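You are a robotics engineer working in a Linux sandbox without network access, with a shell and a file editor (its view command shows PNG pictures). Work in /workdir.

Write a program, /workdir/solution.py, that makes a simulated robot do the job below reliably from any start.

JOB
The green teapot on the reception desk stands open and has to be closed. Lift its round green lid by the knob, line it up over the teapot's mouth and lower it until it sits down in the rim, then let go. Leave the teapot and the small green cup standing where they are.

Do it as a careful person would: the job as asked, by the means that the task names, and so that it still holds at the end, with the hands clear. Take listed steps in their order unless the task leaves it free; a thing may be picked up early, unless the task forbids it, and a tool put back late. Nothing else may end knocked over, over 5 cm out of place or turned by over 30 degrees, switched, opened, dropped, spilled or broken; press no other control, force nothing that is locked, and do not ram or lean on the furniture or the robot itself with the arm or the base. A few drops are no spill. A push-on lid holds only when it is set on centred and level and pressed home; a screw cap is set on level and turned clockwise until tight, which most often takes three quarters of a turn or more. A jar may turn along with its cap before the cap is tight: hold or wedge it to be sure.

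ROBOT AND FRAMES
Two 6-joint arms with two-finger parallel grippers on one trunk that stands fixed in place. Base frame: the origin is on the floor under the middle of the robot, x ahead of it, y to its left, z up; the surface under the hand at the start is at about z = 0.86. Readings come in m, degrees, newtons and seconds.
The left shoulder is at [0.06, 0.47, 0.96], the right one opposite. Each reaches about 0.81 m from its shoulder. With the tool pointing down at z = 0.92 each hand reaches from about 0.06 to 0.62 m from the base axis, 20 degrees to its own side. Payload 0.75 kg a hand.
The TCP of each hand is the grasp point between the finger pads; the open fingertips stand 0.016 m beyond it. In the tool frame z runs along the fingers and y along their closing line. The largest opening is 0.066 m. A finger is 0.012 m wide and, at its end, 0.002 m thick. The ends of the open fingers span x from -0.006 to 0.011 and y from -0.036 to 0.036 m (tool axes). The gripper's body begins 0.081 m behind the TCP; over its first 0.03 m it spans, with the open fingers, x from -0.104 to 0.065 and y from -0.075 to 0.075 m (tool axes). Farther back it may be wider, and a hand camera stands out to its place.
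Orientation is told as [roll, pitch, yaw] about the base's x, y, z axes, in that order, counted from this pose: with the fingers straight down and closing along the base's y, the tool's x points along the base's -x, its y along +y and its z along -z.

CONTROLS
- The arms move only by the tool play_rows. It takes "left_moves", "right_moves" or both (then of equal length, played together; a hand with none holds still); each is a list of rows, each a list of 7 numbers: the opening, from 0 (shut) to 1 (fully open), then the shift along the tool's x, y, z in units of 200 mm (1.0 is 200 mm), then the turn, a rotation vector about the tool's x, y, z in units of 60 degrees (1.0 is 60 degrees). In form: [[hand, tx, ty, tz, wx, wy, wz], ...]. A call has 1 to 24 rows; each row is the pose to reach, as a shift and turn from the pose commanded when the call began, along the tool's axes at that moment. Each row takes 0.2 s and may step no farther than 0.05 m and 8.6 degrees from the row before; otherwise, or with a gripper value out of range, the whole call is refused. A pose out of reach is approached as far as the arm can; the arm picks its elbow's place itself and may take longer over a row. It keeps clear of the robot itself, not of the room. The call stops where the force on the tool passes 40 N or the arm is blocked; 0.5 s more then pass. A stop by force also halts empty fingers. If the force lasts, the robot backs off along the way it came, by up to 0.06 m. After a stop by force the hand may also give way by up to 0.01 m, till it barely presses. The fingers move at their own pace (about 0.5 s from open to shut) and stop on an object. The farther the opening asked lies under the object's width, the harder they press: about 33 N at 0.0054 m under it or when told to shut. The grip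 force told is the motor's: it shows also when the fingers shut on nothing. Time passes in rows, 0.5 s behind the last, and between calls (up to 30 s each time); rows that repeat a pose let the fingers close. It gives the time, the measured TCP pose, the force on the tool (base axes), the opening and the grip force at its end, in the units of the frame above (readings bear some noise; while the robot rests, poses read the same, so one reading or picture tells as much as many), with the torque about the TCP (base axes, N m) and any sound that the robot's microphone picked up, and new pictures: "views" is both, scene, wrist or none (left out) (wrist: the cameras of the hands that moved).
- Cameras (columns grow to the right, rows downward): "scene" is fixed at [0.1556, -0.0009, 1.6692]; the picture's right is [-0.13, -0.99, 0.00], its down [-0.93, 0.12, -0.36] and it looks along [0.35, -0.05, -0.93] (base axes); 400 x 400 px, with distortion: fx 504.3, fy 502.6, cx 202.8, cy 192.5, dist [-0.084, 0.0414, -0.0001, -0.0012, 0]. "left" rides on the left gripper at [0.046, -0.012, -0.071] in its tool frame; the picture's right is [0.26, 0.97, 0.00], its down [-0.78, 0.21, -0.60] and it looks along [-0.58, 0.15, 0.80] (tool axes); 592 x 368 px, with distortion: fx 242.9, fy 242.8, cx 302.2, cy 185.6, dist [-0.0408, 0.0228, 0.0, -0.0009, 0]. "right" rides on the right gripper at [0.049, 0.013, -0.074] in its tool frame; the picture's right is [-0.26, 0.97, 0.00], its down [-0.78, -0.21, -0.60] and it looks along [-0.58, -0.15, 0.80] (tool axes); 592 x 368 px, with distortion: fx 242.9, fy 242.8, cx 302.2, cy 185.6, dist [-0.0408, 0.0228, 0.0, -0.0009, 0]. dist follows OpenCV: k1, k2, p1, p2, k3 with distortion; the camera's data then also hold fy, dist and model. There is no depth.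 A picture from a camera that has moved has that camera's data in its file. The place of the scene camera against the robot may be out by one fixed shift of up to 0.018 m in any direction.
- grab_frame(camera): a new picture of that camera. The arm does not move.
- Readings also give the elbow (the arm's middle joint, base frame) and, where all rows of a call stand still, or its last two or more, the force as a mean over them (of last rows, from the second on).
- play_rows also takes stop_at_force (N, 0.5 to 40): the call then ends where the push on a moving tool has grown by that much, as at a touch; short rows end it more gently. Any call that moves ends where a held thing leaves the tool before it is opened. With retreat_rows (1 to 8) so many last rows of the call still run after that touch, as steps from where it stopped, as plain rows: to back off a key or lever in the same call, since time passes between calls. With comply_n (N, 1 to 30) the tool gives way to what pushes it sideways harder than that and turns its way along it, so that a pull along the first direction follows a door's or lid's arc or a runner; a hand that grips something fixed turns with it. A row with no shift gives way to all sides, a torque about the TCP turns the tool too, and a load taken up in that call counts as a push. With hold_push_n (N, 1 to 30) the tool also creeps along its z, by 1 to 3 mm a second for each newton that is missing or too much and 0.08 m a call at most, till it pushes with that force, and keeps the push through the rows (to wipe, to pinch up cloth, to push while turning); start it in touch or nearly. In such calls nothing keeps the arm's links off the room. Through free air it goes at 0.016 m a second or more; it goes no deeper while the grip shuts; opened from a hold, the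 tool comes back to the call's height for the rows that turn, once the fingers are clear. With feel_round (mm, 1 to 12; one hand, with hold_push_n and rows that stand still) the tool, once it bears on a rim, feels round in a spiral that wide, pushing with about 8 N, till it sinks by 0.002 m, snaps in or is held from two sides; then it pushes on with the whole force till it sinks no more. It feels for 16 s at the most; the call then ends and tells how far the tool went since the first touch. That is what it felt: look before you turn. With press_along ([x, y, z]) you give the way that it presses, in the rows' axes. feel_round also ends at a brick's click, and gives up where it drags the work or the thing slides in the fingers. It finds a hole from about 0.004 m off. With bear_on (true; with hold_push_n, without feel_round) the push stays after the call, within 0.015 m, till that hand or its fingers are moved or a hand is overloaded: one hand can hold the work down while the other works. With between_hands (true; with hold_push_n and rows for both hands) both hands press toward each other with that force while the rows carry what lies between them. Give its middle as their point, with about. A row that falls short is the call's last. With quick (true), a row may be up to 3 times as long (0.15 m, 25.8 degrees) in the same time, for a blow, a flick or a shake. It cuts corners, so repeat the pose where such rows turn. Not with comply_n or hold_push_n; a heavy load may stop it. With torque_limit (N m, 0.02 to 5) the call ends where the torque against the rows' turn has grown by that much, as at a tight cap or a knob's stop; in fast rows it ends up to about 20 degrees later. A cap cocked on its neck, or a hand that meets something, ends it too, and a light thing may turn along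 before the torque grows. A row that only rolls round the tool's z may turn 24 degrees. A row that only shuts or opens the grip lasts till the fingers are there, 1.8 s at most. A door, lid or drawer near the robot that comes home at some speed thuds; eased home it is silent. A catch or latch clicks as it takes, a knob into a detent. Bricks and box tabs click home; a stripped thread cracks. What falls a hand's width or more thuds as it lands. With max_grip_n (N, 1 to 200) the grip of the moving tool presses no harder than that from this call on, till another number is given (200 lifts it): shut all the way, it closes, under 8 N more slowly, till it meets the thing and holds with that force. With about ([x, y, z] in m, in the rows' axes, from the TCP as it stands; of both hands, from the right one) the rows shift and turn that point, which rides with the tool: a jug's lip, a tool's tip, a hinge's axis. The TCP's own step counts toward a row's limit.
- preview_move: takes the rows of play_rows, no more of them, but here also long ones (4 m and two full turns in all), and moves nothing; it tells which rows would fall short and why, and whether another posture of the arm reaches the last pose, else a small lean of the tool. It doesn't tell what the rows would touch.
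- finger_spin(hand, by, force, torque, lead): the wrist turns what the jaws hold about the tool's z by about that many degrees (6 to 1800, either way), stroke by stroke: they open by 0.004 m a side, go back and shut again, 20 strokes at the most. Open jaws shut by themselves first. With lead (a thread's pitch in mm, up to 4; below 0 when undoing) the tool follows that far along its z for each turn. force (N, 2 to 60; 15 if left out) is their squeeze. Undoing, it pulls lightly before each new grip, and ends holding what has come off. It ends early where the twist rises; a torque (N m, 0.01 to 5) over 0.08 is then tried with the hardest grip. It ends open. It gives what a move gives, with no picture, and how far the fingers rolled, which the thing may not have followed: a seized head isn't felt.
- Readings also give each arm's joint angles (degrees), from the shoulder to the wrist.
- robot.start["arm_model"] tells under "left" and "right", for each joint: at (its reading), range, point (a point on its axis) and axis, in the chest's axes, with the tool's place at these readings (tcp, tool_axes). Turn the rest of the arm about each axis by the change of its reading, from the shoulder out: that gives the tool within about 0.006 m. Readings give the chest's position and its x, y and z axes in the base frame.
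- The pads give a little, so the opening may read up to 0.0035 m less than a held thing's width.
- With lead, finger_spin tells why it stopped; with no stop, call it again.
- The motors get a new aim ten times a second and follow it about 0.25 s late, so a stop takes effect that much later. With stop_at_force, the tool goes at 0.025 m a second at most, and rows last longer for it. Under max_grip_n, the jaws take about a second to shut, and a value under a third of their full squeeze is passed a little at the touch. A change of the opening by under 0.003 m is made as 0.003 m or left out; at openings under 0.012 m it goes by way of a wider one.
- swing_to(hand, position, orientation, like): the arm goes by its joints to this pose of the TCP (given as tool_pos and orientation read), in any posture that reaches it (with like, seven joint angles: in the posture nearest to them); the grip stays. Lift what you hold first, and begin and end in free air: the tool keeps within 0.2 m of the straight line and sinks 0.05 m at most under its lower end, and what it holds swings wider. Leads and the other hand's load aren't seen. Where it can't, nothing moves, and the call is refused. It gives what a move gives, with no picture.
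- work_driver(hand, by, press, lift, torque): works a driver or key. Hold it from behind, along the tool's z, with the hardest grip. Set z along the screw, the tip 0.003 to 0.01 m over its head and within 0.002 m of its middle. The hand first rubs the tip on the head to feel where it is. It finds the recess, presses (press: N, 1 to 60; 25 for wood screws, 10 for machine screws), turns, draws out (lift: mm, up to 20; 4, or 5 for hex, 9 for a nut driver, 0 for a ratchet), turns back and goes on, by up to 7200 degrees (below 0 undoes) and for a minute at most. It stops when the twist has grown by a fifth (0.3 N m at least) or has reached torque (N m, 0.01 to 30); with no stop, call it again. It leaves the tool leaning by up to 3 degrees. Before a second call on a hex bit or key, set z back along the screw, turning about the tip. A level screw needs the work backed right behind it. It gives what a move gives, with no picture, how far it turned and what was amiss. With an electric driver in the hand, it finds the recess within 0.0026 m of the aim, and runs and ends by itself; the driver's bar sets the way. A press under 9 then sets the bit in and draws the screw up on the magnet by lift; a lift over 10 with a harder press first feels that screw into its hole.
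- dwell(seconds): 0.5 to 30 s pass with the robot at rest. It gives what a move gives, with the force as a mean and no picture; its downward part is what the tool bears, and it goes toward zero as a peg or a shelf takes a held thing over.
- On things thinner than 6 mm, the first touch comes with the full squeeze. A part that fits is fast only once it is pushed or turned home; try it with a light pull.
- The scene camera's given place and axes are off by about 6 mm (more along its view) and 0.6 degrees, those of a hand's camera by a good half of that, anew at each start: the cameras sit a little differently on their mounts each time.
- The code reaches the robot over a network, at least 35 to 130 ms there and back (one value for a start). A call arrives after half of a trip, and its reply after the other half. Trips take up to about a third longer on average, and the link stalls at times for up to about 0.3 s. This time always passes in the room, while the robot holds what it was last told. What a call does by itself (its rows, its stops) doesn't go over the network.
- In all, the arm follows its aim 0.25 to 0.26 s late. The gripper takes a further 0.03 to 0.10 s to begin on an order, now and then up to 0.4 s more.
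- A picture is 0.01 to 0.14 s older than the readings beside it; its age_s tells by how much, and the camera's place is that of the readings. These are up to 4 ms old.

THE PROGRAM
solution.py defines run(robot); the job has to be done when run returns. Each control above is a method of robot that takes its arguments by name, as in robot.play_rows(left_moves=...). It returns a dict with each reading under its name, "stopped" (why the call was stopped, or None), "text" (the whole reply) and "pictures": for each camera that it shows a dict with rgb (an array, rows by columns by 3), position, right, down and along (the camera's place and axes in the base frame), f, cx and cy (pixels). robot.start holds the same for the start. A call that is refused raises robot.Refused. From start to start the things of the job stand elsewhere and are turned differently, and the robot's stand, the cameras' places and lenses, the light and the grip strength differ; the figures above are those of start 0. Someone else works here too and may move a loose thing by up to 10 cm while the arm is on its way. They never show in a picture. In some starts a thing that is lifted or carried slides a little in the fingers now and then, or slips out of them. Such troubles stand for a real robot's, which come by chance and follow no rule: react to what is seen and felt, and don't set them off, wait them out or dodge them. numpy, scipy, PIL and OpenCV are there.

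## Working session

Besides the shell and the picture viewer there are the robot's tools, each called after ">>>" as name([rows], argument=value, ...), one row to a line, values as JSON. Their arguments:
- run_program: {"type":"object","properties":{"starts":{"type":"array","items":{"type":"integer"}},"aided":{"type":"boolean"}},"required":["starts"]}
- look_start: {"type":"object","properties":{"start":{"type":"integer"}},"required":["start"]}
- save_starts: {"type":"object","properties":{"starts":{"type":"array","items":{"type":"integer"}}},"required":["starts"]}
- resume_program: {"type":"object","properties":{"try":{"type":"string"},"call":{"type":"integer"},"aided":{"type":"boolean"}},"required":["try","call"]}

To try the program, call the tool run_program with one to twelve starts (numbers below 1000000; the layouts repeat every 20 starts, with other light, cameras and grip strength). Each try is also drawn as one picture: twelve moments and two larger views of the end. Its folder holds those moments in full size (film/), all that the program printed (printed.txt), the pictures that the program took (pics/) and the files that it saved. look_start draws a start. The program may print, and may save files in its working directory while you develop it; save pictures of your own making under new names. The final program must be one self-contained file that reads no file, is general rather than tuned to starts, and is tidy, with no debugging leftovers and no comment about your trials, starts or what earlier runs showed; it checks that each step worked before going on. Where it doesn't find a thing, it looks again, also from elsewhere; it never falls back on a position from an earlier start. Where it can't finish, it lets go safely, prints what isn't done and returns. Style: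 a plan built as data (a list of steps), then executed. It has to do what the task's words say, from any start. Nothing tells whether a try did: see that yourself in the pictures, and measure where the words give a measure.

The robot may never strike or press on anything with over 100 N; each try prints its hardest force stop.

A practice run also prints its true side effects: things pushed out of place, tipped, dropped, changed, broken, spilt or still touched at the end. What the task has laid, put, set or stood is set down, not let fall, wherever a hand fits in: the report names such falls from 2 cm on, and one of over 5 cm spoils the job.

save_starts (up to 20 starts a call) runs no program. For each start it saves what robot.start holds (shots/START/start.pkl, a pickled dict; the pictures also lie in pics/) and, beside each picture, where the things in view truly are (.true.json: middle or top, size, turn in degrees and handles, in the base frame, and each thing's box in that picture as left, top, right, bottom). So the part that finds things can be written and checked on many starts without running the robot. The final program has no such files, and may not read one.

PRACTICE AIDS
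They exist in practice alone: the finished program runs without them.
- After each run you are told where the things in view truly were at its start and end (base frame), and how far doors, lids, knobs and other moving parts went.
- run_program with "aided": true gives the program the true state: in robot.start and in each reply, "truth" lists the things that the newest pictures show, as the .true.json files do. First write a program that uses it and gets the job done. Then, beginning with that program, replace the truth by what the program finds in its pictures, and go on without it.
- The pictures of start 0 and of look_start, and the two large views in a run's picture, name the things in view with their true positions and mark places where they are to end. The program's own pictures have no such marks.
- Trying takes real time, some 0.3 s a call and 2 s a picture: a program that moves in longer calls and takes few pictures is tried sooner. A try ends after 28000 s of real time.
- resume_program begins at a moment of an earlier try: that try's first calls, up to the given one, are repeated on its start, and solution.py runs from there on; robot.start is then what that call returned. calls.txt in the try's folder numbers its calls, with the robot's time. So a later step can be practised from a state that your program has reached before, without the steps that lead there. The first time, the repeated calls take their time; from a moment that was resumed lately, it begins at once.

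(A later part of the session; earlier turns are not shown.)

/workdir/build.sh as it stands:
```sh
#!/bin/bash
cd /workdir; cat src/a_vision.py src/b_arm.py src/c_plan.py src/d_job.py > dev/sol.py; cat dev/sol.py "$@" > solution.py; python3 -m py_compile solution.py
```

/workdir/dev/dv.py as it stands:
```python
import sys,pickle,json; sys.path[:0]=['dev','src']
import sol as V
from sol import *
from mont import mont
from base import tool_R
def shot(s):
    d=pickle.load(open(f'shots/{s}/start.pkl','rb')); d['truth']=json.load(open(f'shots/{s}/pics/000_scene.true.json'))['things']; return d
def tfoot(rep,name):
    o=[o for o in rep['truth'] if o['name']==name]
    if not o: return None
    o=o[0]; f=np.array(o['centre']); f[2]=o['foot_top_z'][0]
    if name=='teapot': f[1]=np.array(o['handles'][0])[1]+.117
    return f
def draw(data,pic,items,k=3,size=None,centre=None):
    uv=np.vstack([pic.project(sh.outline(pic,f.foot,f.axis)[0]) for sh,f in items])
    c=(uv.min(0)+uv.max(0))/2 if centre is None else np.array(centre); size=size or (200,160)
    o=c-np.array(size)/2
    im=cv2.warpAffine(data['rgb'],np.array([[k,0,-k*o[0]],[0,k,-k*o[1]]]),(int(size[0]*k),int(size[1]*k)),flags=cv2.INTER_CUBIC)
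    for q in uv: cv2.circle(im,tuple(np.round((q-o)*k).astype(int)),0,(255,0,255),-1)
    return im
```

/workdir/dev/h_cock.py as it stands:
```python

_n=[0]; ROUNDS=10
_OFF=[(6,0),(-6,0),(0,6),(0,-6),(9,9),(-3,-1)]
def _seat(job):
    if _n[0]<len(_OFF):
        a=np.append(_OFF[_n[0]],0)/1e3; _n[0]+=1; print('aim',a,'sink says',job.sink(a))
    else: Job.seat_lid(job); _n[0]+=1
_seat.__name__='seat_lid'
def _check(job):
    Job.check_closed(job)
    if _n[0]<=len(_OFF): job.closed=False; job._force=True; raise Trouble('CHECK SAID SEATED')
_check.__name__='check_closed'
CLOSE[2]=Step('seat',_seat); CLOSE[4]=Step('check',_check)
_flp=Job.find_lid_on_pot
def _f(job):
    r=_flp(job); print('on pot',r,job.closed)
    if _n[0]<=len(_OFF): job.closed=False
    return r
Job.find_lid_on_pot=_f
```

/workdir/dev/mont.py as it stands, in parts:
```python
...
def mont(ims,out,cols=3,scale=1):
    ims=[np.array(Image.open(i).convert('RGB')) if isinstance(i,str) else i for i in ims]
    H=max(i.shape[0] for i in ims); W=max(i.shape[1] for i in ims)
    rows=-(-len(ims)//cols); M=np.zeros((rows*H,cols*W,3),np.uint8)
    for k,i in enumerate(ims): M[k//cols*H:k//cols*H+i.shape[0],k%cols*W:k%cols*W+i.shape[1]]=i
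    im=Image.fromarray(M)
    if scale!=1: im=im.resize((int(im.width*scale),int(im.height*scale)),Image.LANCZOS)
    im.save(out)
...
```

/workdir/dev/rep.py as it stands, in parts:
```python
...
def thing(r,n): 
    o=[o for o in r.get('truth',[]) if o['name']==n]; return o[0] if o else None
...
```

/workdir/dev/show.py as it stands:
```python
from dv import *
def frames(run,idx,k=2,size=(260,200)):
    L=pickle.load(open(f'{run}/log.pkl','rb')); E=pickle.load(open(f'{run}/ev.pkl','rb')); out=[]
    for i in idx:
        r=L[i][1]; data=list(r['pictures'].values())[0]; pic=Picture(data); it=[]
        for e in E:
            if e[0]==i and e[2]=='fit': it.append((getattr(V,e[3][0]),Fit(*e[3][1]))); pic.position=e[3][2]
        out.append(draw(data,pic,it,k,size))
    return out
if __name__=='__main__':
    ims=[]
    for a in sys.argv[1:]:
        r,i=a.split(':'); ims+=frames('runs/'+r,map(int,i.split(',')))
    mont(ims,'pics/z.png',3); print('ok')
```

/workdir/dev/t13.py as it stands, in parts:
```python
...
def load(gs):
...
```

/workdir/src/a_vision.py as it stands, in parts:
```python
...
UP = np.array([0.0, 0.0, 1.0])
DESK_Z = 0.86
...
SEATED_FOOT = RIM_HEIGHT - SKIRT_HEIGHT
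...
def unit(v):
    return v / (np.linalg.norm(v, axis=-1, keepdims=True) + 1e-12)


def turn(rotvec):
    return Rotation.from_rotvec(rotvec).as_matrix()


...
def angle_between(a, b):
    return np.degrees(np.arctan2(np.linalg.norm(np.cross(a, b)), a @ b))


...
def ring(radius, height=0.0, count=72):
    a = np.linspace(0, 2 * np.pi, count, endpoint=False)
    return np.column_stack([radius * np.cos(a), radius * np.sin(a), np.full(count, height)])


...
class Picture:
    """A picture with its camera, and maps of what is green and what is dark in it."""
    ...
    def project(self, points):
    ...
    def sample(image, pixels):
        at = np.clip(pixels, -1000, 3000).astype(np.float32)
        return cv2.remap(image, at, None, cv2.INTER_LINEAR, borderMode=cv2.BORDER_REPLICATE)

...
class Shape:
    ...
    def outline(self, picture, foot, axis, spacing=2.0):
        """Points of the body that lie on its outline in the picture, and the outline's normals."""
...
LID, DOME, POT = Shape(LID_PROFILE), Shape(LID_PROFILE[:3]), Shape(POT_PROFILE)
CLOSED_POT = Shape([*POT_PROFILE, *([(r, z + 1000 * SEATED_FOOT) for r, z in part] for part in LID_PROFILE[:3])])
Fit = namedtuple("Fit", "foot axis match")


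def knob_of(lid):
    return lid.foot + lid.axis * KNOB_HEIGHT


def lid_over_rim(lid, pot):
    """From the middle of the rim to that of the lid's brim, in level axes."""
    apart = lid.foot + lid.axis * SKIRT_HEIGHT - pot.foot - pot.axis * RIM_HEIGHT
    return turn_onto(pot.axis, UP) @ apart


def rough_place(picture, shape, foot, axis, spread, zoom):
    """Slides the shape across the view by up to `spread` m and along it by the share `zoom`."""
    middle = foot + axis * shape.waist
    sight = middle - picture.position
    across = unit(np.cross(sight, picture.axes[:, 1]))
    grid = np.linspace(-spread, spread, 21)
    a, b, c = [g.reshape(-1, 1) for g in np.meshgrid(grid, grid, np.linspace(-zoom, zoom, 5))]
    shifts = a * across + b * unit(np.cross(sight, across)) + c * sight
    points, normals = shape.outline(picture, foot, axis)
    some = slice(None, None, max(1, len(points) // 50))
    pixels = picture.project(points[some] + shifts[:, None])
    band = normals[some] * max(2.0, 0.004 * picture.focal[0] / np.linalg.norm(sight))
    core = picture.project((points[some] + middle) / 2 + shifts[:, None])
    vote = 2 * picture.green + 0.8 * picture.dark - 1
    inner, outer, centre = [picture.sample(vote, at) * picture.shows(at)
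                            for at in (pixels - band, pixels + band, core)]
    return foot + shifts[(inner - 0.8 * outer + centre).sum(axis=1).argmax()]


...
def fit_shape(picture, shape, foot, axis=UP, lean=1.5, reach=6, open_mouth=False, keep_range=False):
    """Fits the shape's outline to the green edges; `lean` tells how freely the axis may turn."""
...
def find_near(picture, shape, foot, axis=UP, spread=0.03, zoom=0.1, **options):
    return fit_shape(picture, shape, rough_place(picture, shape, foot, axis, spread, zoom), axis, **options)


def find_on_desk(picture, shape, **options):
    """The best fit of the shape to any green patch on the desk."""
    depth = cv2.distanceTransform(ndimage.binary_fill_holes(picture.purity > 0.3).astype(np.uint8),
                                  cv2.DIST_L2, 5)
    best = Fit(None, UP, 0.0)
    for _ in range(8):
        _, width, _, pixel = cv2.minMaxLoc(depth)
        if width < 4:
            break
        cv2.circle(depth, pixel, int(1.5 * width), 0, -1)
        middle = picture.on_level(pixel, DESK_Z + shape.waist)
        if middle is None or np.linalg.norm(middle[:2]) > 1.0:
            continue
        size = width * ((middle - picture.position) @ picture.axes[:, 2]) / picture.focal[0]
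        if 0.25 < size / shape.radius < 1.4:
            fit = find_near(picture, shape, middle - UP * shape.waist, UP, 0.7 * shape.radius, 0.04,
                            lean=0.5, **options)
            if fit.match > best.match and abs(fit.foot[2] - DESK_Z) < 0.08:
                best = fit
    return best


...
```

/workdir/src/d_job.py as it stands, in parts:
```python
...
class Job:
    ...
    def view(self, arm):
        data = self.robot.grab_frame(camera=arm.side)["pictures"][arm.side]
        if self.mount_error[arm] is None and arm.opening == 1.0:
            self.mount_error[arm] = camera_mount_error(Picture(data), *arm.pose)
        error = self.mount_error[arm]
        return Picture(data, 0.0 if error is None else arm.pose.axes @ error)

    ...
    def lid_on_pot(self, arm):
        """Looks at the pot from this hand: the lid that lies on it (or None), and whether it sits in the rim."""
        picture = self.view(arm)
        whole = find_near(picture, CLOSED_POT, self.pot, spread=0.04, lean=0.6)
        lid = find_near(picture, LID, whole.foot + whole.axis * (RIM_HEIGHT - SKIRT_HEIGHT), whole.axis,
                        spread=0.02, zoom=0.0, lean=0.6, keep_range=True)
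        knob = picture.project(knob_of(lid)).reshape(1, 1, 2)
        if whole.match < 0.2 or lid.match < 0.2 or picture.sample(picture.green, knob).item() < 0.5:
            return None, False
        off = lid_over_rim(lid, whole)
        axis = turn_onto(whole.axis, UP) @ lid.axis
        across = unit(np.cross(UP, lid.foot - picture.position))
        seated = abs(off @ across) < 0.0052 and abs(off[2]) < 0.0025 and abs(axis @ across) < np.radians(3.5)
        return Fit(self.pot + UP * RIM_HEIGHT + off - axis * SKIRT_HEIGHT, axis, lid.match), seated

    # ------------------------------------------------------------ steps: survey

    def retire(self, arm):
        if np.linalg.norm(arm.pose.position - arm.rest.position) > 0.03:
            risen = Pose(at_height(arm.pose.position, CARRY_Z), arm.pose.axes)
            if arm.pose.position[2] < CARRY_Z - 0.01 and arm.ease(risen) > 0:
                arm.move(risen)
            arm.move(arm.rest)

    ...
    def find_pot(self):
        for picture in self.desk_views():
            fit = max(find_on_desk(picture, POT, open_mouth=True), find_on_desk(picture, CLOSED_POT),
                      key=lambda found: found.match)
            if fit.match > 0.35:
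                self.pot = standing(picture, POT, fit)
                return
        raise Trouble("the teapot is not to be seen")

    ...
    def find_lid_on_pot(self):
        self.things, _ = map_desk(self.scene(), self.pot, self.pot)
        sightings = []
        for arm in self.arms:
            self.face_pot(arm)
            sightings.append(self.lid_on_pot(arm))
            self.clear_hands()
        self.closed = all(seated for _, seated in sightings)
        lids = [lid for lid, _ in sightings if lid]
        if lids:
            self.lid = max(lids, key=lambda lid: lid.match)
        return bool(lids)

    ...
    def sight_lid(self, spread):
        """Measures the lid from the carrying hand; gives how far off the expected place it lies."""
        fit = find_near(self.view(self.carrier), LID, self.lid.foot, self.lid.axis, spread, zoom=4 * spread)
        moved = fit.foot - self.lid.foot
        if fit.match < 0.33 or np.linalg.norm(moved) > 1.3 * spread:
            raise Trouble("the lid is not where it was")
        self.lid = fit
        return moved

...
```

>>> run_program(starts=[6,10], aided=true)

```text
start 6: the program ran to its end; ended at 271 s after 202 calls; force stops 0; side effects: none; picture: runs/011_start6/film.png
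truly, at the start (base frame, m): teapot lid middle [0.44, 0.0, 0.88], turned -90.0 degrees; teapot middle [0.51, 0.204, 0.919], turned -90.0 degrees; tea cup middle [0.36, 0.14, 0.888], turned -90.0 degrees; visit card middle [0.35, 0.41, 0.86], turned -87.0 degrees; card terminal cancel button middle [0.575, -0.024, 0.898], slid to -0.0 (shut 0.0, open 0.003); card terminal enter button middle [0.575, -0.076, 0.898], slid to -0.0 (shut 0.0, open 0.003); card terminal facial key middle [0.61, -0.024, 0.898], slid to -0.0 (shut 0.0, open 0.003); card terminal lash key middle [0.61, -0.05, 0.898], slid to -0.0 (shut 0.0, open 0.003); card terminal nails key middle [0.61, -0.076, 0.898], slid to -0.0 (shut 0.0, open 0.003); sample drawer middle [0.476, 0.05, 0.719], slid to 0.0 (shut 0.0, open 0.39); loyalty stamp middle [0.49, 0.47, 0.899], turned -90.0 degrees; card terminal middle [0.65, -0.05, 0.878], turned -90.0 degrees; gift card middle [0.65, 0.17, 0.86], turned -85.0 degrees; visit card middle [0.35, 0.57, 0.86], turned -90.0 degrees
truly, at the end (base frame, m): teapot lid middle [0.514, 0.198, 0.989], turned -66.0 degrees; teapot middle [0.511, 0.201, 0.919], turned -87.0 degrees; visit card middle [0.35, 0.41, 0.86], turned -87.0 degrees; tea cup middle [0.36, 0.14, 0.888], turned -90.0 degrees; loyalty stamp middle [0.49, 0.47, 0.899], turned -90.0 degrees; visit card middle [0.35, 0.57, 0.86], turned -90.0 degrees; till cash drawer middle [0.565, -0.42, 0.896], slid to 0.0 (shut 0.0, open 0.3); till void key middle [0.586, -0.539, 1.036], slid to -0.0 (shut 0.0, open 0.002)
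truly, parts that move: card terminal cancel button slides from 0 (shut) to 3 (open) mm: -0 at the start, -0 to -0 on the way, -0 at the end; card terminal enter button slides from 0 (shut) to 3 (open) mm: -0 at the start, -0 to -0 on the way, -0 at the end; card terminal facial key slides from 0 (shut) to 3 (open) mm: -0 at the start, -0 to -0 on the way, -0 at the end; card terminal lash key slides from 0 (shut) to 3 (open) mm: -0 at the start, -0 to -0 on the way, -0 at the end; card terminal nails key slides from 0 (shut) to 3 (open) mm: -0 at the start, -0 to -0 on the way, -0 at the end; sample drawer slides from 0 (shut) to 390 (open) mm: 0 at the start, 0 to 0 on the way, 0 at the end; till cash drawer slides from 0 (shut) to 300 (open) mm: 0 at the start, 0 to 0 on the way, 0 at the end; timer minutes dial turns from 0 (shut) to 180 (open) degrees: 0 at the start, 0 to 0 on the way, 0 at the end
aim [0.006 0.    0.   ] sink says True
Could not check: CHECK SAID SEATED.
on pot True True
Could not look at the lid from near: the lid is not where it was.
on pot True True
Could not look at the lid from near: the lid is not where it was.
on pot True True
Could not look at the lid from near: the lid is not where it was.
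on pot True True
Could not look at the lid from near: the lid is not where it was.
on pot True True
Could not look at the lid from near: the lid is not where it was.
on pot True True
Could not look at the lid from near: the lid is not where it was.
on pot True True
Could not look at the lid from near: the lid is not where it was.
on pot True True
Could not look at the lid from near: the lid is not where it was.
on pot True True
Could not look at the lid from near: the lid is not where it was.
Not done: the lid is not seen to sit in the teapot's rim.

start 10: the program ran to its end; ended at 351 s after 258 calls; force stops 0; side effects: none; picture: runs/011_start10/film.png
truly, at the start (base frame, m): teapot lid middle [0.49, -0.2, 0.88], turned -90.0 degrees; teapot middle [0.56, 0.003, 0.919], turned -90.0 degrees; tea cup middle [0.41, -0.06, 0.888], turned -90.0 degrees; visit card middle [0.4, 0.21, 0.86], turned -87.0 degrees; card terminal enter button middle [0.625, -0.276, 0.898], slid to -0.0 (shut 0.0, open 0.003); card terminal cancel button middle [0.625, -0.224, 0.898], slid to -0.0 (shut 0.0, open 0.003); card terminal nails key middle [0.66, -0.276, 0.898], slid to -0.0 (shut 0.0, open 0.003); card terminal lash key middle [0.66, -0.25, 0.898], slid to -0.0 (shut 0.0, open 0.003); till one key middle [0.59, -0.595, 1.021], slid to -0.0 (shut 0.0, open 0.002); card terminal facial key middle [0.66, -0.224, 0.898], slid to -0.0 (shut 0.0, open 0.003); till five key middle [0.613, -0.619, 1.028], slid to -0.0 (shut 0.0, open 0.002); card terminal middle [0.7, -0.25, 0.878], turned -90.0 degrees; loyalty stamp middle [0.54, 0.27, 0.899], turned -90.0 degrees; till cash drawer middle [0.615, -0.62, 0.896], slid to 0.0 (shut 0.0, open 0.3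); visit card middle [0.4, 0.37, 0.86], turned -90.0 degrees; sample drawer middle [0.526, -0.15, 0.719], slid to 0.0 (shut 0.0, open 0.39)
truly, at the end (base frame, m): teapot lid middle [0.556, -0.002, 0.99], turned -33.0 degrees; teapot middle [0.56, 0.003, 0.919], turned -90.0 degrees; visit card middle [0.4, 0.21, 0.86], turned -87.0 degrees; loyalty stamp middle [0.54, 0.27, 0.899], turned -90.0 degrees; tea cup middle [0.41, -0.06, 0.888], turned -90.0 degrees; ink pad middle [0.56, 0.41, 0.868], turned -90.0 degrees; card terminal enter button middle [0.625, -0.276, 0.898], slid to -0.0 (shut 0.0, open 0.003); card terminal cancel button middle [0.625, -0.224, 0.898], slid to -0.0 (shut 0.0, open 0.003); till one key middle [0.59, -0.595, 1.021], slid to -0.0 (shut 0.0, open 0.002)
truly, parts that move: card terminal enter button slides from 0 (shut) to 3 (open) mm: -0 at the start, -0 to -0 on the way, -0 at the end; card terminal cancel button slides from 0 (shut) to 3 (open) mm: -0 at the start, -0 to -0 on the way, -0 at the end; card terminal nails key slides from 0 (shut) to 3 (open) mm: -0 at the start, -0 to -0 on the way, -0 at the end; card terminal lash key slides from 0 (shut) to 3 (open) mm: -0 at the start, -0 to -0 on the way, -0 at the end; till one key slides from 0 (shut) to 2 (open) mm: -0 at the start, -0 to -0 on the way, -0 at the end; card terminal facial key slides from 0 (shut) to 3 (open) mm: -0 at the start, -0 to -0 on the way, -0 at the end; till five key slides from 0 (shut) to 2 (open) mm: -0 at the start, -0 to -0 on the way, -0 at the end; till cash drawer slides from 0 (shut) to 300 (open) mm: 0 at the start, 0 to 0 on the way, 0 at the end
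Could not bring the fingers round the knob: the lid is not where it was.
aim [0.006 0.    0.   ] sink says False
Could not check: the lid does not sit level in the rim.
on pot True False
Could not bring the fingers round the knob: the lid is not where it was.
on pot True False
aim [-0.006  0.     0.   ] sink says False
Could not check: the lid does not sit level in the rim.
on pot True False
Could not look at the lid from near: the lid is not where it was.
on pot True False
Could not look at the lid from near: the lid is not where it was.
on pot False False
Could not find the lid: the lid is not to be seen with its knob up.
on pot True False
Could not look at the lid from near: the lid is not where it was.
on pot True False
Could not look at the lid from near: the lid is not where it was.
on pot True False
Could not look at the lid from near: the lid is not where it was.
Not done: the lid is not seen to sit in the teapot's rim.
```

```bash
cd /workdir && python3 -c "
import cv2; im=cv2.imread('pics/z.png'); cv2.imwrite('pics/z2.png',cv2.resize(im,None,fx=.8,fy=.8,interpolation=cv2.INTER_AREA))"; python3 dev/rep.py s runs/011_start10 | grep -vE "see s|>>" | cut -c1-130 | sed -n '2,4p;9,58p';  python3 dev/rep.py s runs/011_start6 | grep -vE "see s|>>" | cut -c1-130 | sed -n '8,24p'
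```

```text
8 0 look_at_l see r L0.95 | true[ -70. -200. -109.] tilt 0
10 0 reach_kno see r L0.78 | true[ -82. -257. -109.] tilt 0
20 0 look_at_l see r L0.88 | true[ -83. -261. -109.] tilt 0
34 0 watch_mou see l P0.71 | true[-11.  13.  33.] tilt 7
35 0 line_up see l P0.64 L0.46 off[-12.6  12.4  32.7] ax[-3.2  5.1] | true[-11.  13.  33.] tilt 7
38 0 line_up see l P0.76 L0.74 off[ 1.  -1.2 40.5] ax[-0.7  0.8] | true[ 1.  0. 41.] tilt 1
40 0 seat_lid see l P0.75 L0.71 off[ 5.8  1.5 34.5] ax[-0.4  1. ] | true[ 6.  2. 35.] tilt 1
42 0 seat_lid see l P0.62 L0.73 off[ 6.1 -0.8 12.2] ax[0.  1.8] | true[ 6.  0. 13.] tilt 1
44 0 seat_lid see l P0.58 D0.51 off[7.7 0.7 8.5] ax[1.1 0.4] | true[7. 2. 8.] tilt 1
46 0 seat_lid see l P0.58 D0.59 off[8.5 2.4 6.9] ax[ 1.4 -0.7] | true[8. 2. 8.] tilt 1
48 0 seat_lid see l P0.57 D0.42 off[9.6 4.3 4.7] ax[ 0.  -1.5] | true[7. 2. 8.] tilt 4
52 0 check_clo see l C0.55 L0.20 off[2.6 2.1 0. ] ax[-0.3 -0.4] | true[3. 2. 1.] tilt 12
56 0 check_clo see r C0.39 L0.30 off[ 5.4 -4.6  4.8] ax[-0.1  0. ] | true[3. 2. 1.] tilt 12
64 0 find_lid see l off[2.8 2.9 0.8] ax[-0.2 -0.4] | true[3. 2. 1.] tilt 12
68 0 find_lid see r off[ 5.  -4.4  4.2] ax[-0.1 -0. ] | true[3. 2. 1.] tilt 12
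74 0 look_at_l see l L0.40 | true[3. 2. 1.] tilt 12
76 0 reach_kno see l L0.53 | true[3. 2. 1.] tilt 12
78 0 reach_kno see l L0.47 | true[3. 2. 1.] tilt 12
80 0 reach_kno see l L0.43 | true[3. 2. 1.] tilt 12
82 0 reach_kno see l L0.33 | true[3. 2. 1.] tilt 12
91 0 find_lid see l off[1.9 1.6 1. ] ax[-0.1 -0.3] | true[3. 2. 1.] tilt 12
95 0 find_lid see r off[ 5.4 -3.9  5.3] ax[-0.  -0.1] | true[3. 2. 1.] tilt 12
101 0 look_at_l see l L0.41 | true[3. 2. 1.] tilt 12
103 0 reach_kno see l L0.49 | true[3. 2. 1.] tilt 12
105 0 reach_kno see l L0.56 | true[3. 2. 1.] tilt 12
107 0 reach_kno see l L0.46 | true[3. 2. 1.] tilt 12
110 0 lift_lid see l L0.71 | true[ 4.  3. 13.] tilt 13
114 0 watch_mou see r P0.79 | true[-3.  3. 42.] tilt 5
115 0 line_up see r P0.73 L0.64 off[-1.7  3.1 41.8] ax[-4.1 -3.3] | true[-3.  3. 42.] tilt 5
117 0 line_up see r P0.74 L0.67 off[ 1.1  2.3 39.6] ax[ 0.3 -0.8] | true[ 1.  3. 40.] tilt 1
119 0 seat_lid see r P0.74 L0.64 off[-6.7  0.2 32.9] ax[ 0.4 -0.5] | true[-7. -0. 33.] tilt 0
121 0 seat_lid see r P0.61 L0.64 off[-6.5 -0.8 19.9] ax[ 0.  -0.2] | true[-7. -1. 20.] tilt 0
123 0 seat_lid see r P0.58 L0.70 off[-5.8  0.2 14.5] ax[0.3 0. ] | true[-6.  1. 15.] tilt 0
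125 0 seat_lid see r P0.57 D0.57 off[-6.7  0.3 11. ] ax[0.6 1.8] | true[-7. -0. 10.] tilt 1
127 0 seat_lid see r P0.56 D0.55 off[-7.2 -1.8  6.8] ax[1.  2.5] | true[-6. -1.  6.] tilt 1
129 0 seat_lid see r P0.57 D0.56 off[-6.4 -2.   6.3] ax[1.6 2.7] | true[-6. -2.  6.] tilt 2
133 0 check_clo see r C0.56 L0.22 off[-0.  -0.4 -1.5] ax[ 1.2 -0.2] | true[-4. -1.  1.] tilt 12
137 0 check_clo see l C0.46 L0.11 | true[-4. -1.  1.] tilt 12
145 0 find_lid see l | true[-4. -1.  1.] tilt 12
149 0 find_lid see r off[-0.  -0.2 -0.4] ax[ 1.4 -1.2] | true[-4. -1.  1.] tilt 12
155 0 look_at_l see l L0.39 | true[-4. -1.  1.] tilt 12
162 0 find_lid see l | true[-4. -1.  1.] tilt 12
166 0 find_lid see r off[-0.2 -0.1 -0.6] ax[ 1.3 -1.4] | true[-4. -1.  1.] tilt 12
172 0 look_at_l see l L0.47 | true[-4. -1.  1.] tilt 12
179 0 find_lid see l | true[-4. -1.  1.] tilt 12
183 0 find_lid see r | true[-4. -1.  1.] tilt 12
187 0 find_lid see r | true[-4. -1.  1.] tilt 12
189 0 find_lid see r | true[-4. -1.  1.] tilt 12
191 0 find_lid see r | true[-4. -1.  1.] tilt 12
193 0 find_lid see r | true[-4. -1.  1.] tilt 12
195 0 find_lid see r | true[-4. -1.  1.] tilt 12
198 0 find_lid see l | true[-4. -1.  1.] tilt 12
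200 0 find_lid see l | true[-4. -1.  1.] tilt 12
23 0 watch_mou see r P0.78 | true[ 2.  2. 35.] tilt 4
24 0 line_up see r P0.70 L0.71 off[ 1.8  2.3 34.8] ax[0.5 2.9] | true[ 2.  2. 35.] tilt 4
26 0 line_up see r P0.71 L0.62 off[-0.  -2.7 42.5] ax[0.1 0.5] | true[ 0. -3. 43.] tilt 2
28 0 seat_lid see r P0.70 L0.71 off[ 4.8  1.5 33.3] ax[0.5 0.5] | true[ 5.  1. 34.] tilt 2
30 0 seat_lid see r P0.55 L0.63 off[ 6.3  0.1 16.2] ax[0.9 0.5] | true[ 7.  0. 17.] tilt 2
32 0 seat_lid see r P0.53 D0.51 off[ 6.6 -0.5 11.5] ax[1.1 1.2] | true[ 7. -1. 11.] tilt 2
34 0 seat_lid see r P0.50 D0.61 off[ 5.4 -0.3  6.9] ax[1.  1.6] | true[ 6. -1.  6.] tilt 2
36 0 seat_lid see r P0.49 D0.69 off[ 3.9 -1.1  1.6] ax[1.3 2.3] | true[4. 1. 1.] tilt 1
38 0 seat_lid see r P0.48 D0.66 off[ 4.3 -1.3  1. ] ax[1.5 2.6] | true[3. 1. 0.] tilt 1
40 0 seat_lid see r P0.49 D0.49 off[ 4.3 -1.4  0.9] ax[1.5 2.7] | true[3. 1. 1.] tilt 0
44 0 check_clo see r C0.63 L0.36 off[ 0.5 -0.3 -0.1] ax[-0.1  0.1] | true[3. 1. 0.] tilt 0
47 0 check_clo see l C0.67 L0.46 off[0.5 0.7 0.1] ax[-0.5 -0.4] | true[3. 1. 0.] tilt 0
55 0 find_lid see l off[0.4 0.5 0. ] ax[-0.6 -0.5] | true[3. 1. 0.] tilt 0
59 0 find_lid see r off[-0.2  0.2 -0.2] ax[-0.4  0.2] | true[3. 1. 0.] tilt 0
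65 0 look_at_l see l L0.36 | true[3. 1. 0.] tilt 0
72 0 find_lid see l off[0.5 0.6 0.1] ax[-0.5 -0.4] | true[3. 1. 0.] tilt 0
76 0 find_lid see r off[ 0.1 -0.1 -0.3] ax[-0.3  0.2] | true[3. 1. 0.] tilt 0
```

View /workdir/pics/z2.png

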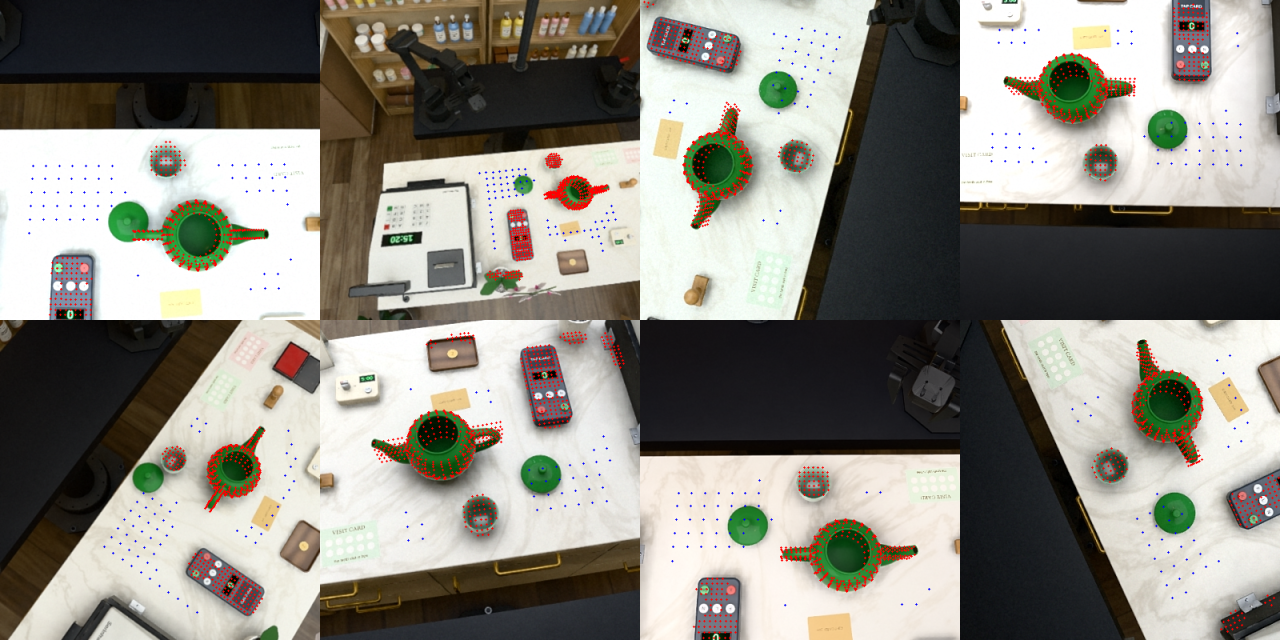

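```bash
cd /workdir && python3 - <<'E'
import sys; sys.path.insert(0,'dev')
from show import *
ims=frames('runs/011_start10',(52,56,133,137),2,(200,160))+frames('runs/011_start10',(155,82),1.25,(320,256))+frames('runs/011_start6',(65,),1.25,(320,256))+frames('runs/011_start6',(44,),2,(200,160))
mont(ims,'pics/z.png',4); print('ok')
E
```

```text
ok
```

View /workdir/pics/z.png

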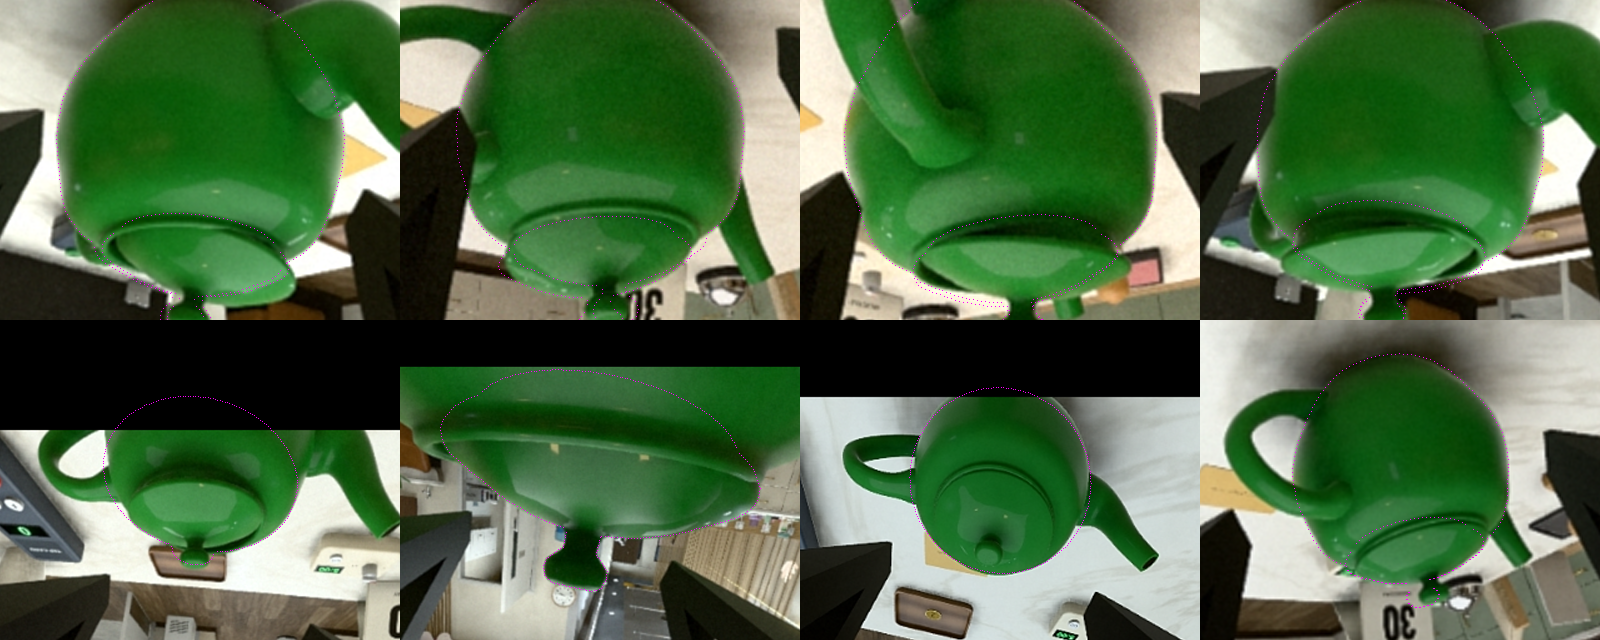

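```bash
cd /workdir && python3 - <<'E'
def sub(s,a,b):
    assert a in s,a
    return s.replace(a,b)
p='src/a_vision.py'; s=open(p).read()
a=s.index("def rough_place"); b=s.index("    points, normals = shape.outline(picture, foot, axis)\n    some")
s=s[:a]+'''def trial_shifts(picture, point, spread, zoom):
    """Shifts of a point across the view by up to `spread` m and along it by up to the share `zoom`."""
    sight = point - picture.position
    across = unit(np.cross(sight, picture.axes[:, 1]))
    grid = np.linspace(-spread, spread, 21)
    a, b, c = [g.reshape(-1, 1) for g in np.meshgrid(grid, grid, np.unique(np.linspace(-zoom, zoom, 5)))]
    return a * across + b * unit(np.cross(sight, across)) + c * sight


def rough_place(picture, shape, foot, axis, spread, zoom):
    """The place near `foot` where the shape best covers a green patch."""
    middle = foot + axis * shape.waist
    shifts = trial_shifts(picture, middle, spread, zoom)
'''+s[b:]
s=sub(s,"picture.focal[0] / np.linalg.norm(sight))","picture.focal[0] / np.linalg.norm(middle - picture.position))")
s=sub(s,'''def find_on_desk(''','''def find_on_pot(picture, foot, axis, spread=0.012, zoom=0.0):
    """The lid, level or cocked, against the green of the pot."""
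    shifts, trials = trial_shifts(picture, foot, spread, zoom), []
    band = max(1.2, 0.1 * spread * picture.focal[0] / np.linalg.norm(foot - picture.position))
    for lean in np.vstack([np.zeros(3), ring(0.11, count=6), ring(0.22, count=12)]):
        leaning = turn(lean) @ axis
        points, normals = DOME.outline(picture, foot, leaning, 2.5 * band)
        pixels = picture.project(points + shifts[:, None])
        inner, outer = [picture.sample(picture.lit_green, pixels + side * normals) for side in (-band, band)]
        scores = np.clip(inner - outer, -0.2, 0.5).mean(axis=1)
        trials.append((scores.max(), foot + shifts[scores.argmax()], leaning))
    return max((fit_shape(picture, DOME, *trial[1:], lean=3.0, reach=3, keep_range=not zoom)
                for trial in sorted(trials, key=itemgetter(0))[-4:]), key=match_of)


def find_on_desk(''')
s=sub(s,'''"foot axis match")
''','''"foot axis match")
match_of = itemgetter(2)
''')
open(p,'w').write(s)
E
bash build.sh dev/spy.py; cat > dev/t16.py <<'E'
from rep import *
import glob,time
ims=[]
for run in sorted(sum([glob.glob(f'runs/{g}_*') for g in sys.argv[1:]],[])):
    L=pickle.load(open(f'{run}/log.pkl','rb')); E=pickle.load(open(f'{run}/ev.pkl','rb')); s=run[5:]; n=0
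    for e in E:
        i=e[0]
        if e[2]!='fit' or e[3][0]!='CLOSED_POT' or L[i][1]['args']['camera']=='scene' or n>13 or e[1]=='look_at_lid': continue
        r=L[i][1]; data=list(r['pictures'].values())[0]; pic=Picture(data); pic.position=e[3][2]; n+=1
        w=fit_shape(pic,CLOSED_POT,*e[3][3],**e[3][4]); t=time.time()
        l=find_on_pot(pic,w.foot+w.axis*SEATED_FOOT,w.axis); off=lid_over_rim(l,w)*1e3
        s+='%s [%s T%s: %.0f° %.0f z%.0f m%.2f/%.2f]'%('\n' if n%4==1 and n>1 else '',r['args']['camera'][0],(thing(r,'teapot lid') or {}).get('tilt'),angle_between(l.axis,w.axis),np.linalg.norm(off[:2]),off[2],l.match,w.match)
    print(s)
print(time.time()-t)
E
python3 dev/t16.py 008 009 010 011
```

```text
008_start0 [l T0: 3° 5 z-1 m0.70/0.60] [r T0: 3° 1 z1 m0.81/0.71]
008_start1 [r T0: 3° 2 z0 m0.70/0.68] [l T0: 5° 2 z0 m0.70/0.64]
008_start4 [l T0: 2° 2 z2 m0.53/0.69] [r T0: 3° 3 z-0 m0.83/0.66]
009_start11
009_start12 [r T0: 5° 6 z0 m0.75/0.52] [l T0: 3° 5 z-1 m0.75/0.49]
009_start17 [r T0: 4° 3 z0 m0.66/0.59] [l T0: 3° 2 z0 m0.78/0.65]
009_start19 [r T0: 3° 1 z0 m0.81/0.74] [l T0: 5° 3 z1 m0.69/0.64]
009_start2 [r T0: 6° 2 z1 m0.79/0.72] [l T0: 1° 4 z-1 m0.83/0.54]
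009_start7 [r T0: 2° 1 z0 m0.85/0.72] [l T0: 4° 1 z1 m0.71/0.73]
010_start11 [l T0: 4° 2 z0 m0.62/0.61] [r T0: 1° 1 z-0 m0.74/0.70]
010_start17 [r T0: 5° 6 z-0 m0.84/0.54] [l T0: 2° 2 z-0 m0.81/0.62]
010_start5 [l T0: 7° 3 z1 m0.56/0.64] [r T0: 2° 1 z1 m0.83/0.69]
010_start7 [r T0: 2° 2 z0 m0.88/0.67] [l T0: 4° 1 z1 m0.70/0.66]
010_start8 [l T0: 5° 2 z0 m0.64/0.71] [r T0: 4° 1 z1 m0.76/0.69]
011_start10 [l T12: 10° 8 z2 m0.63/0.55] [r T12: 9° 5 z2 m0.61/0.39] [l T12: 8° 7 z3 m0.58/0.50] [r T12: 9° 5 z3 m0.55/0.38]
 [l T12: 10° 7 z3 m0.58/0.43] [r T12: 9° 5 z3 m0.59/0.41] [r T12: 12° 4 z-0 m0.82/0.56] [l T12: 15° 4 z1 m0.83/0.46]
 [l T12: 15° 4 z1 m0.84/0.44] [r T12: 13° 1 z0 m0.75/0.54] [l T12: 15° 4 z1 m0.87/0.48] [r T12: 12° 1 z1 m0.72/0.55]
 [l T12: 15° 4 z1 m0.91/0.49] [r T12: 13° 1 z0 m0.73/0.48]
011_start6 [r T0: 7° 5 z0 m0.77/0.63] [l T0: 4° 2 z1 m0.73/0.67] [l T0: 4° 1 z1 m0.72/0.68] [r T0: 6° 5 z-0 m0.82/0.59]
 [l T0: 4° 2 z0 m0.71/0.68] [r T0: 6° 5 z-0 m0.81/0.59] [l T0: 4° 1 z1 m0.70/0.65] [r T0: 6° 5 z-0 m0.80/0.58]
 [l T0: 4° 2 z1 m0.72/0.67] [r T0: 6° 4 z-0 m0.82/0.58] [l T0: 4° 1 z1 m0.68/0.62] [r T0: 6° 4 z-0 m0.83/0.58]
 [l T0: 4° 2 z1 m0.68/0.63] [r T0: 6° 4 z-0 m0.83/0.61]
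0.09577560424804688
```

```bash
cd /workdir && python3 - <<'E'
s=open('dev/t16.py').read()
a=s.index("        s+='%s [%s T")
b=s.index("    print(s)")
s=s[:a]+'''        belly=w.foot+w.axis*POT.waist; d=l.foot-l.axis*(SEATED_FOOT-POT.waist)-belly
        s+=' %s%s:%.1f'%(r['args']['camera'][0],(thing(r,'teapot lid') or {}).get('tilt'),1e3*np.linalg.norm(np.cross(d,unit(belly-pic.position))))
'''+s[b:]
open('dev/t16.py','w').write(s)
E
python3 dev/t16.py 008 009 010 011 | paste -s | fold -w 200
```

```text
008_start0 l0:1.2 r0:2.5	008_start1 r0:0.5 l0:2.4	008_start4 l0:2.3 r0:2.3	009_start11	009_start12 r0:1.5 l0:2.8	009_start17 r0:1.2 l0:2.2	009_start19 r0:0.9 l0:1.
4	009_start2 r0:2.0 l0:3.3	009_start7 r0:1.2 l0:1.3	010_start11 l0:0.7 r0:1.3	010_start17 r0:0.8 l0:1.7	010_start5 l0:2.3 r0:2.2	010_start7 r0:2.3 l0:1.5	
010_start8 l0:1.8 r0:2.2	011_start10 l12:18.4 r12:10.5 l12:16.2 r12:9.6 l12:17.9 r12:11.2 r12:15.1 l12:17.6 l12:17.6 r12:8.0 l12:17.1 r12:7.1 l12:17.4 r12:8.2	011_start6 r0:1.5 l0:1.8 l0:1.9 
r0:1.6 l0:1.6 r0:1.5 l0:1.8 r0:1.5 l0:1.4 r0:1.7 l0:1.8 r0:1.6 l0:1.4 r0:1.5	0.09617924690246582
```

```bash
cd /workdir && python3 - <<'E'
def sub(s,a,b):
    assert a in s,a
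    return s.replace(a,b)
p='src/d_job.py'; s=open(p).read()
a=s.index("        whole = find_near(picture, CLOSED_POT"); b=s.index("    # ------------------------------------------------------------ steps: survey")
s=s[:a]+'''        pot = find_near(picture, CLOSED_POT, self.pot, spread=0.045, zoom=0.14)
        lid = find_on_pot(picture, pot.foot + pot.axis * SEATED_FOOT, pot.axis)
        knob = picture.project(knob_of(lid)).reshape(1, 1, 2)
        if pot.match < 0.2 or lid.match < 0.4 or picture.sample(picture.green, knob).item() < 0.5:
            return None, False
        belly = pot.foot + pot.axis * POT.waist
        astray = lid.foot - lid.axis * (SEATED_FOOT - POT.waist) - belly  # a seated lid's axis meets the belly's middle
        seated = np.linalg.norm(np.cross(astray, unit(belly - picture.position))) < 0.0058
        return lid._replace(foot=lid.foot - belly + self.pot + UP * POT.waist), seated

'''+s[b:]
s=sub(s,'''        fit = find_near(self.view(self.carrier), LID, self.lid.foot, self.lid.axis, spread, zoom=4 * spread)
''','''        picture, (foot, axis, _) = self.view(self.carrier), self.lid
        if foot[2] < DESK_Z + 0.08:
            fit = find_near(picture, LID, foot, axis, spread, zoom=4 * spread)
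        else:
            if spread > 0.02:
                pot = find_near(picture, CLOSED_POT, self.pot, spread=spread)
                foot = pot.foot + pot.axis * SEATED_FOOT
            fit = find_on_pot(picture, foot, axis, min(spread, 0.014), zoom=0.06)
''')
s=sub(s,'''find_on_desk(picture, CLOSED_POT),
                      key=lambda found: found.match)''','''find_on_desk(picture, CLOSED_POT), key=match_of)''')
s=sub(s,"key=lambda lid: lid.match","key=match_of")
open(p,'w').write(s)
E
bash build.sh dev/spy.py dev/h_cock.py; cat > dev/t17.py <<'E'
from rep import *
ims=[]
for run,idx in(('011_start10',(74,76,78,80,82,155,172)),('011_start6',(65,))):
    L=pickle.load(open(f'runs/{run}/log.pkl','rb')); E=pickle.load(open(f'runs/{run}/ev.pkl','rb'))
    for i in idx:
        e=[e for e in E if e[0]==i and e[2]=='fit'][0]; data=list(L[i][1]['pictures'].values())[0]; pic=Picture(data); pic.position=e[3][2]
        if e[1]=='look_at_lid':
            w=find_near(pic,CLOSED_POT,tfoot(L[i][1],'teapot'),spread=.035); f=Fit(w.foot+w.axis*SEATED_FOOT,UP,0)
        f=find_on_pot(pic,f.foot,f.axis,.012,.06); print(i,knob_of(f)*1e3,np.degrees(f.axis[:2]),'%.2f'%f.match)
        k=1 if 76<i<100 else 2; ims.append(draw(data,pic,[(DOME,f)],k,(320/k,220/k)))
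mont(ims,'pics/z.png',4)
E
python3 dev/t17.py
```

```text
74 [556.1  10.9 995.2] [-6.  -1.6] 0.62
76 [562.8  15.2 996.2] [1.7 1.1] 0.51
78 [575.   17.9 998.5] [-3.2 -1.6] 0.48
80 [571.7  16.8 998.4] [ 0.2 -0.2] 0.34
82 [575.6  17.  999.4] [-1.8 -1.7] 0.35
155 [560.8   8.  992.5] [15.5  7. ] 0.83
172 [560.4   8.1 992.4] [15.7  7.1] 0.81
65 [ 508.4  198.8 1021.7] [ 8.7 -2.8] 0.37
```

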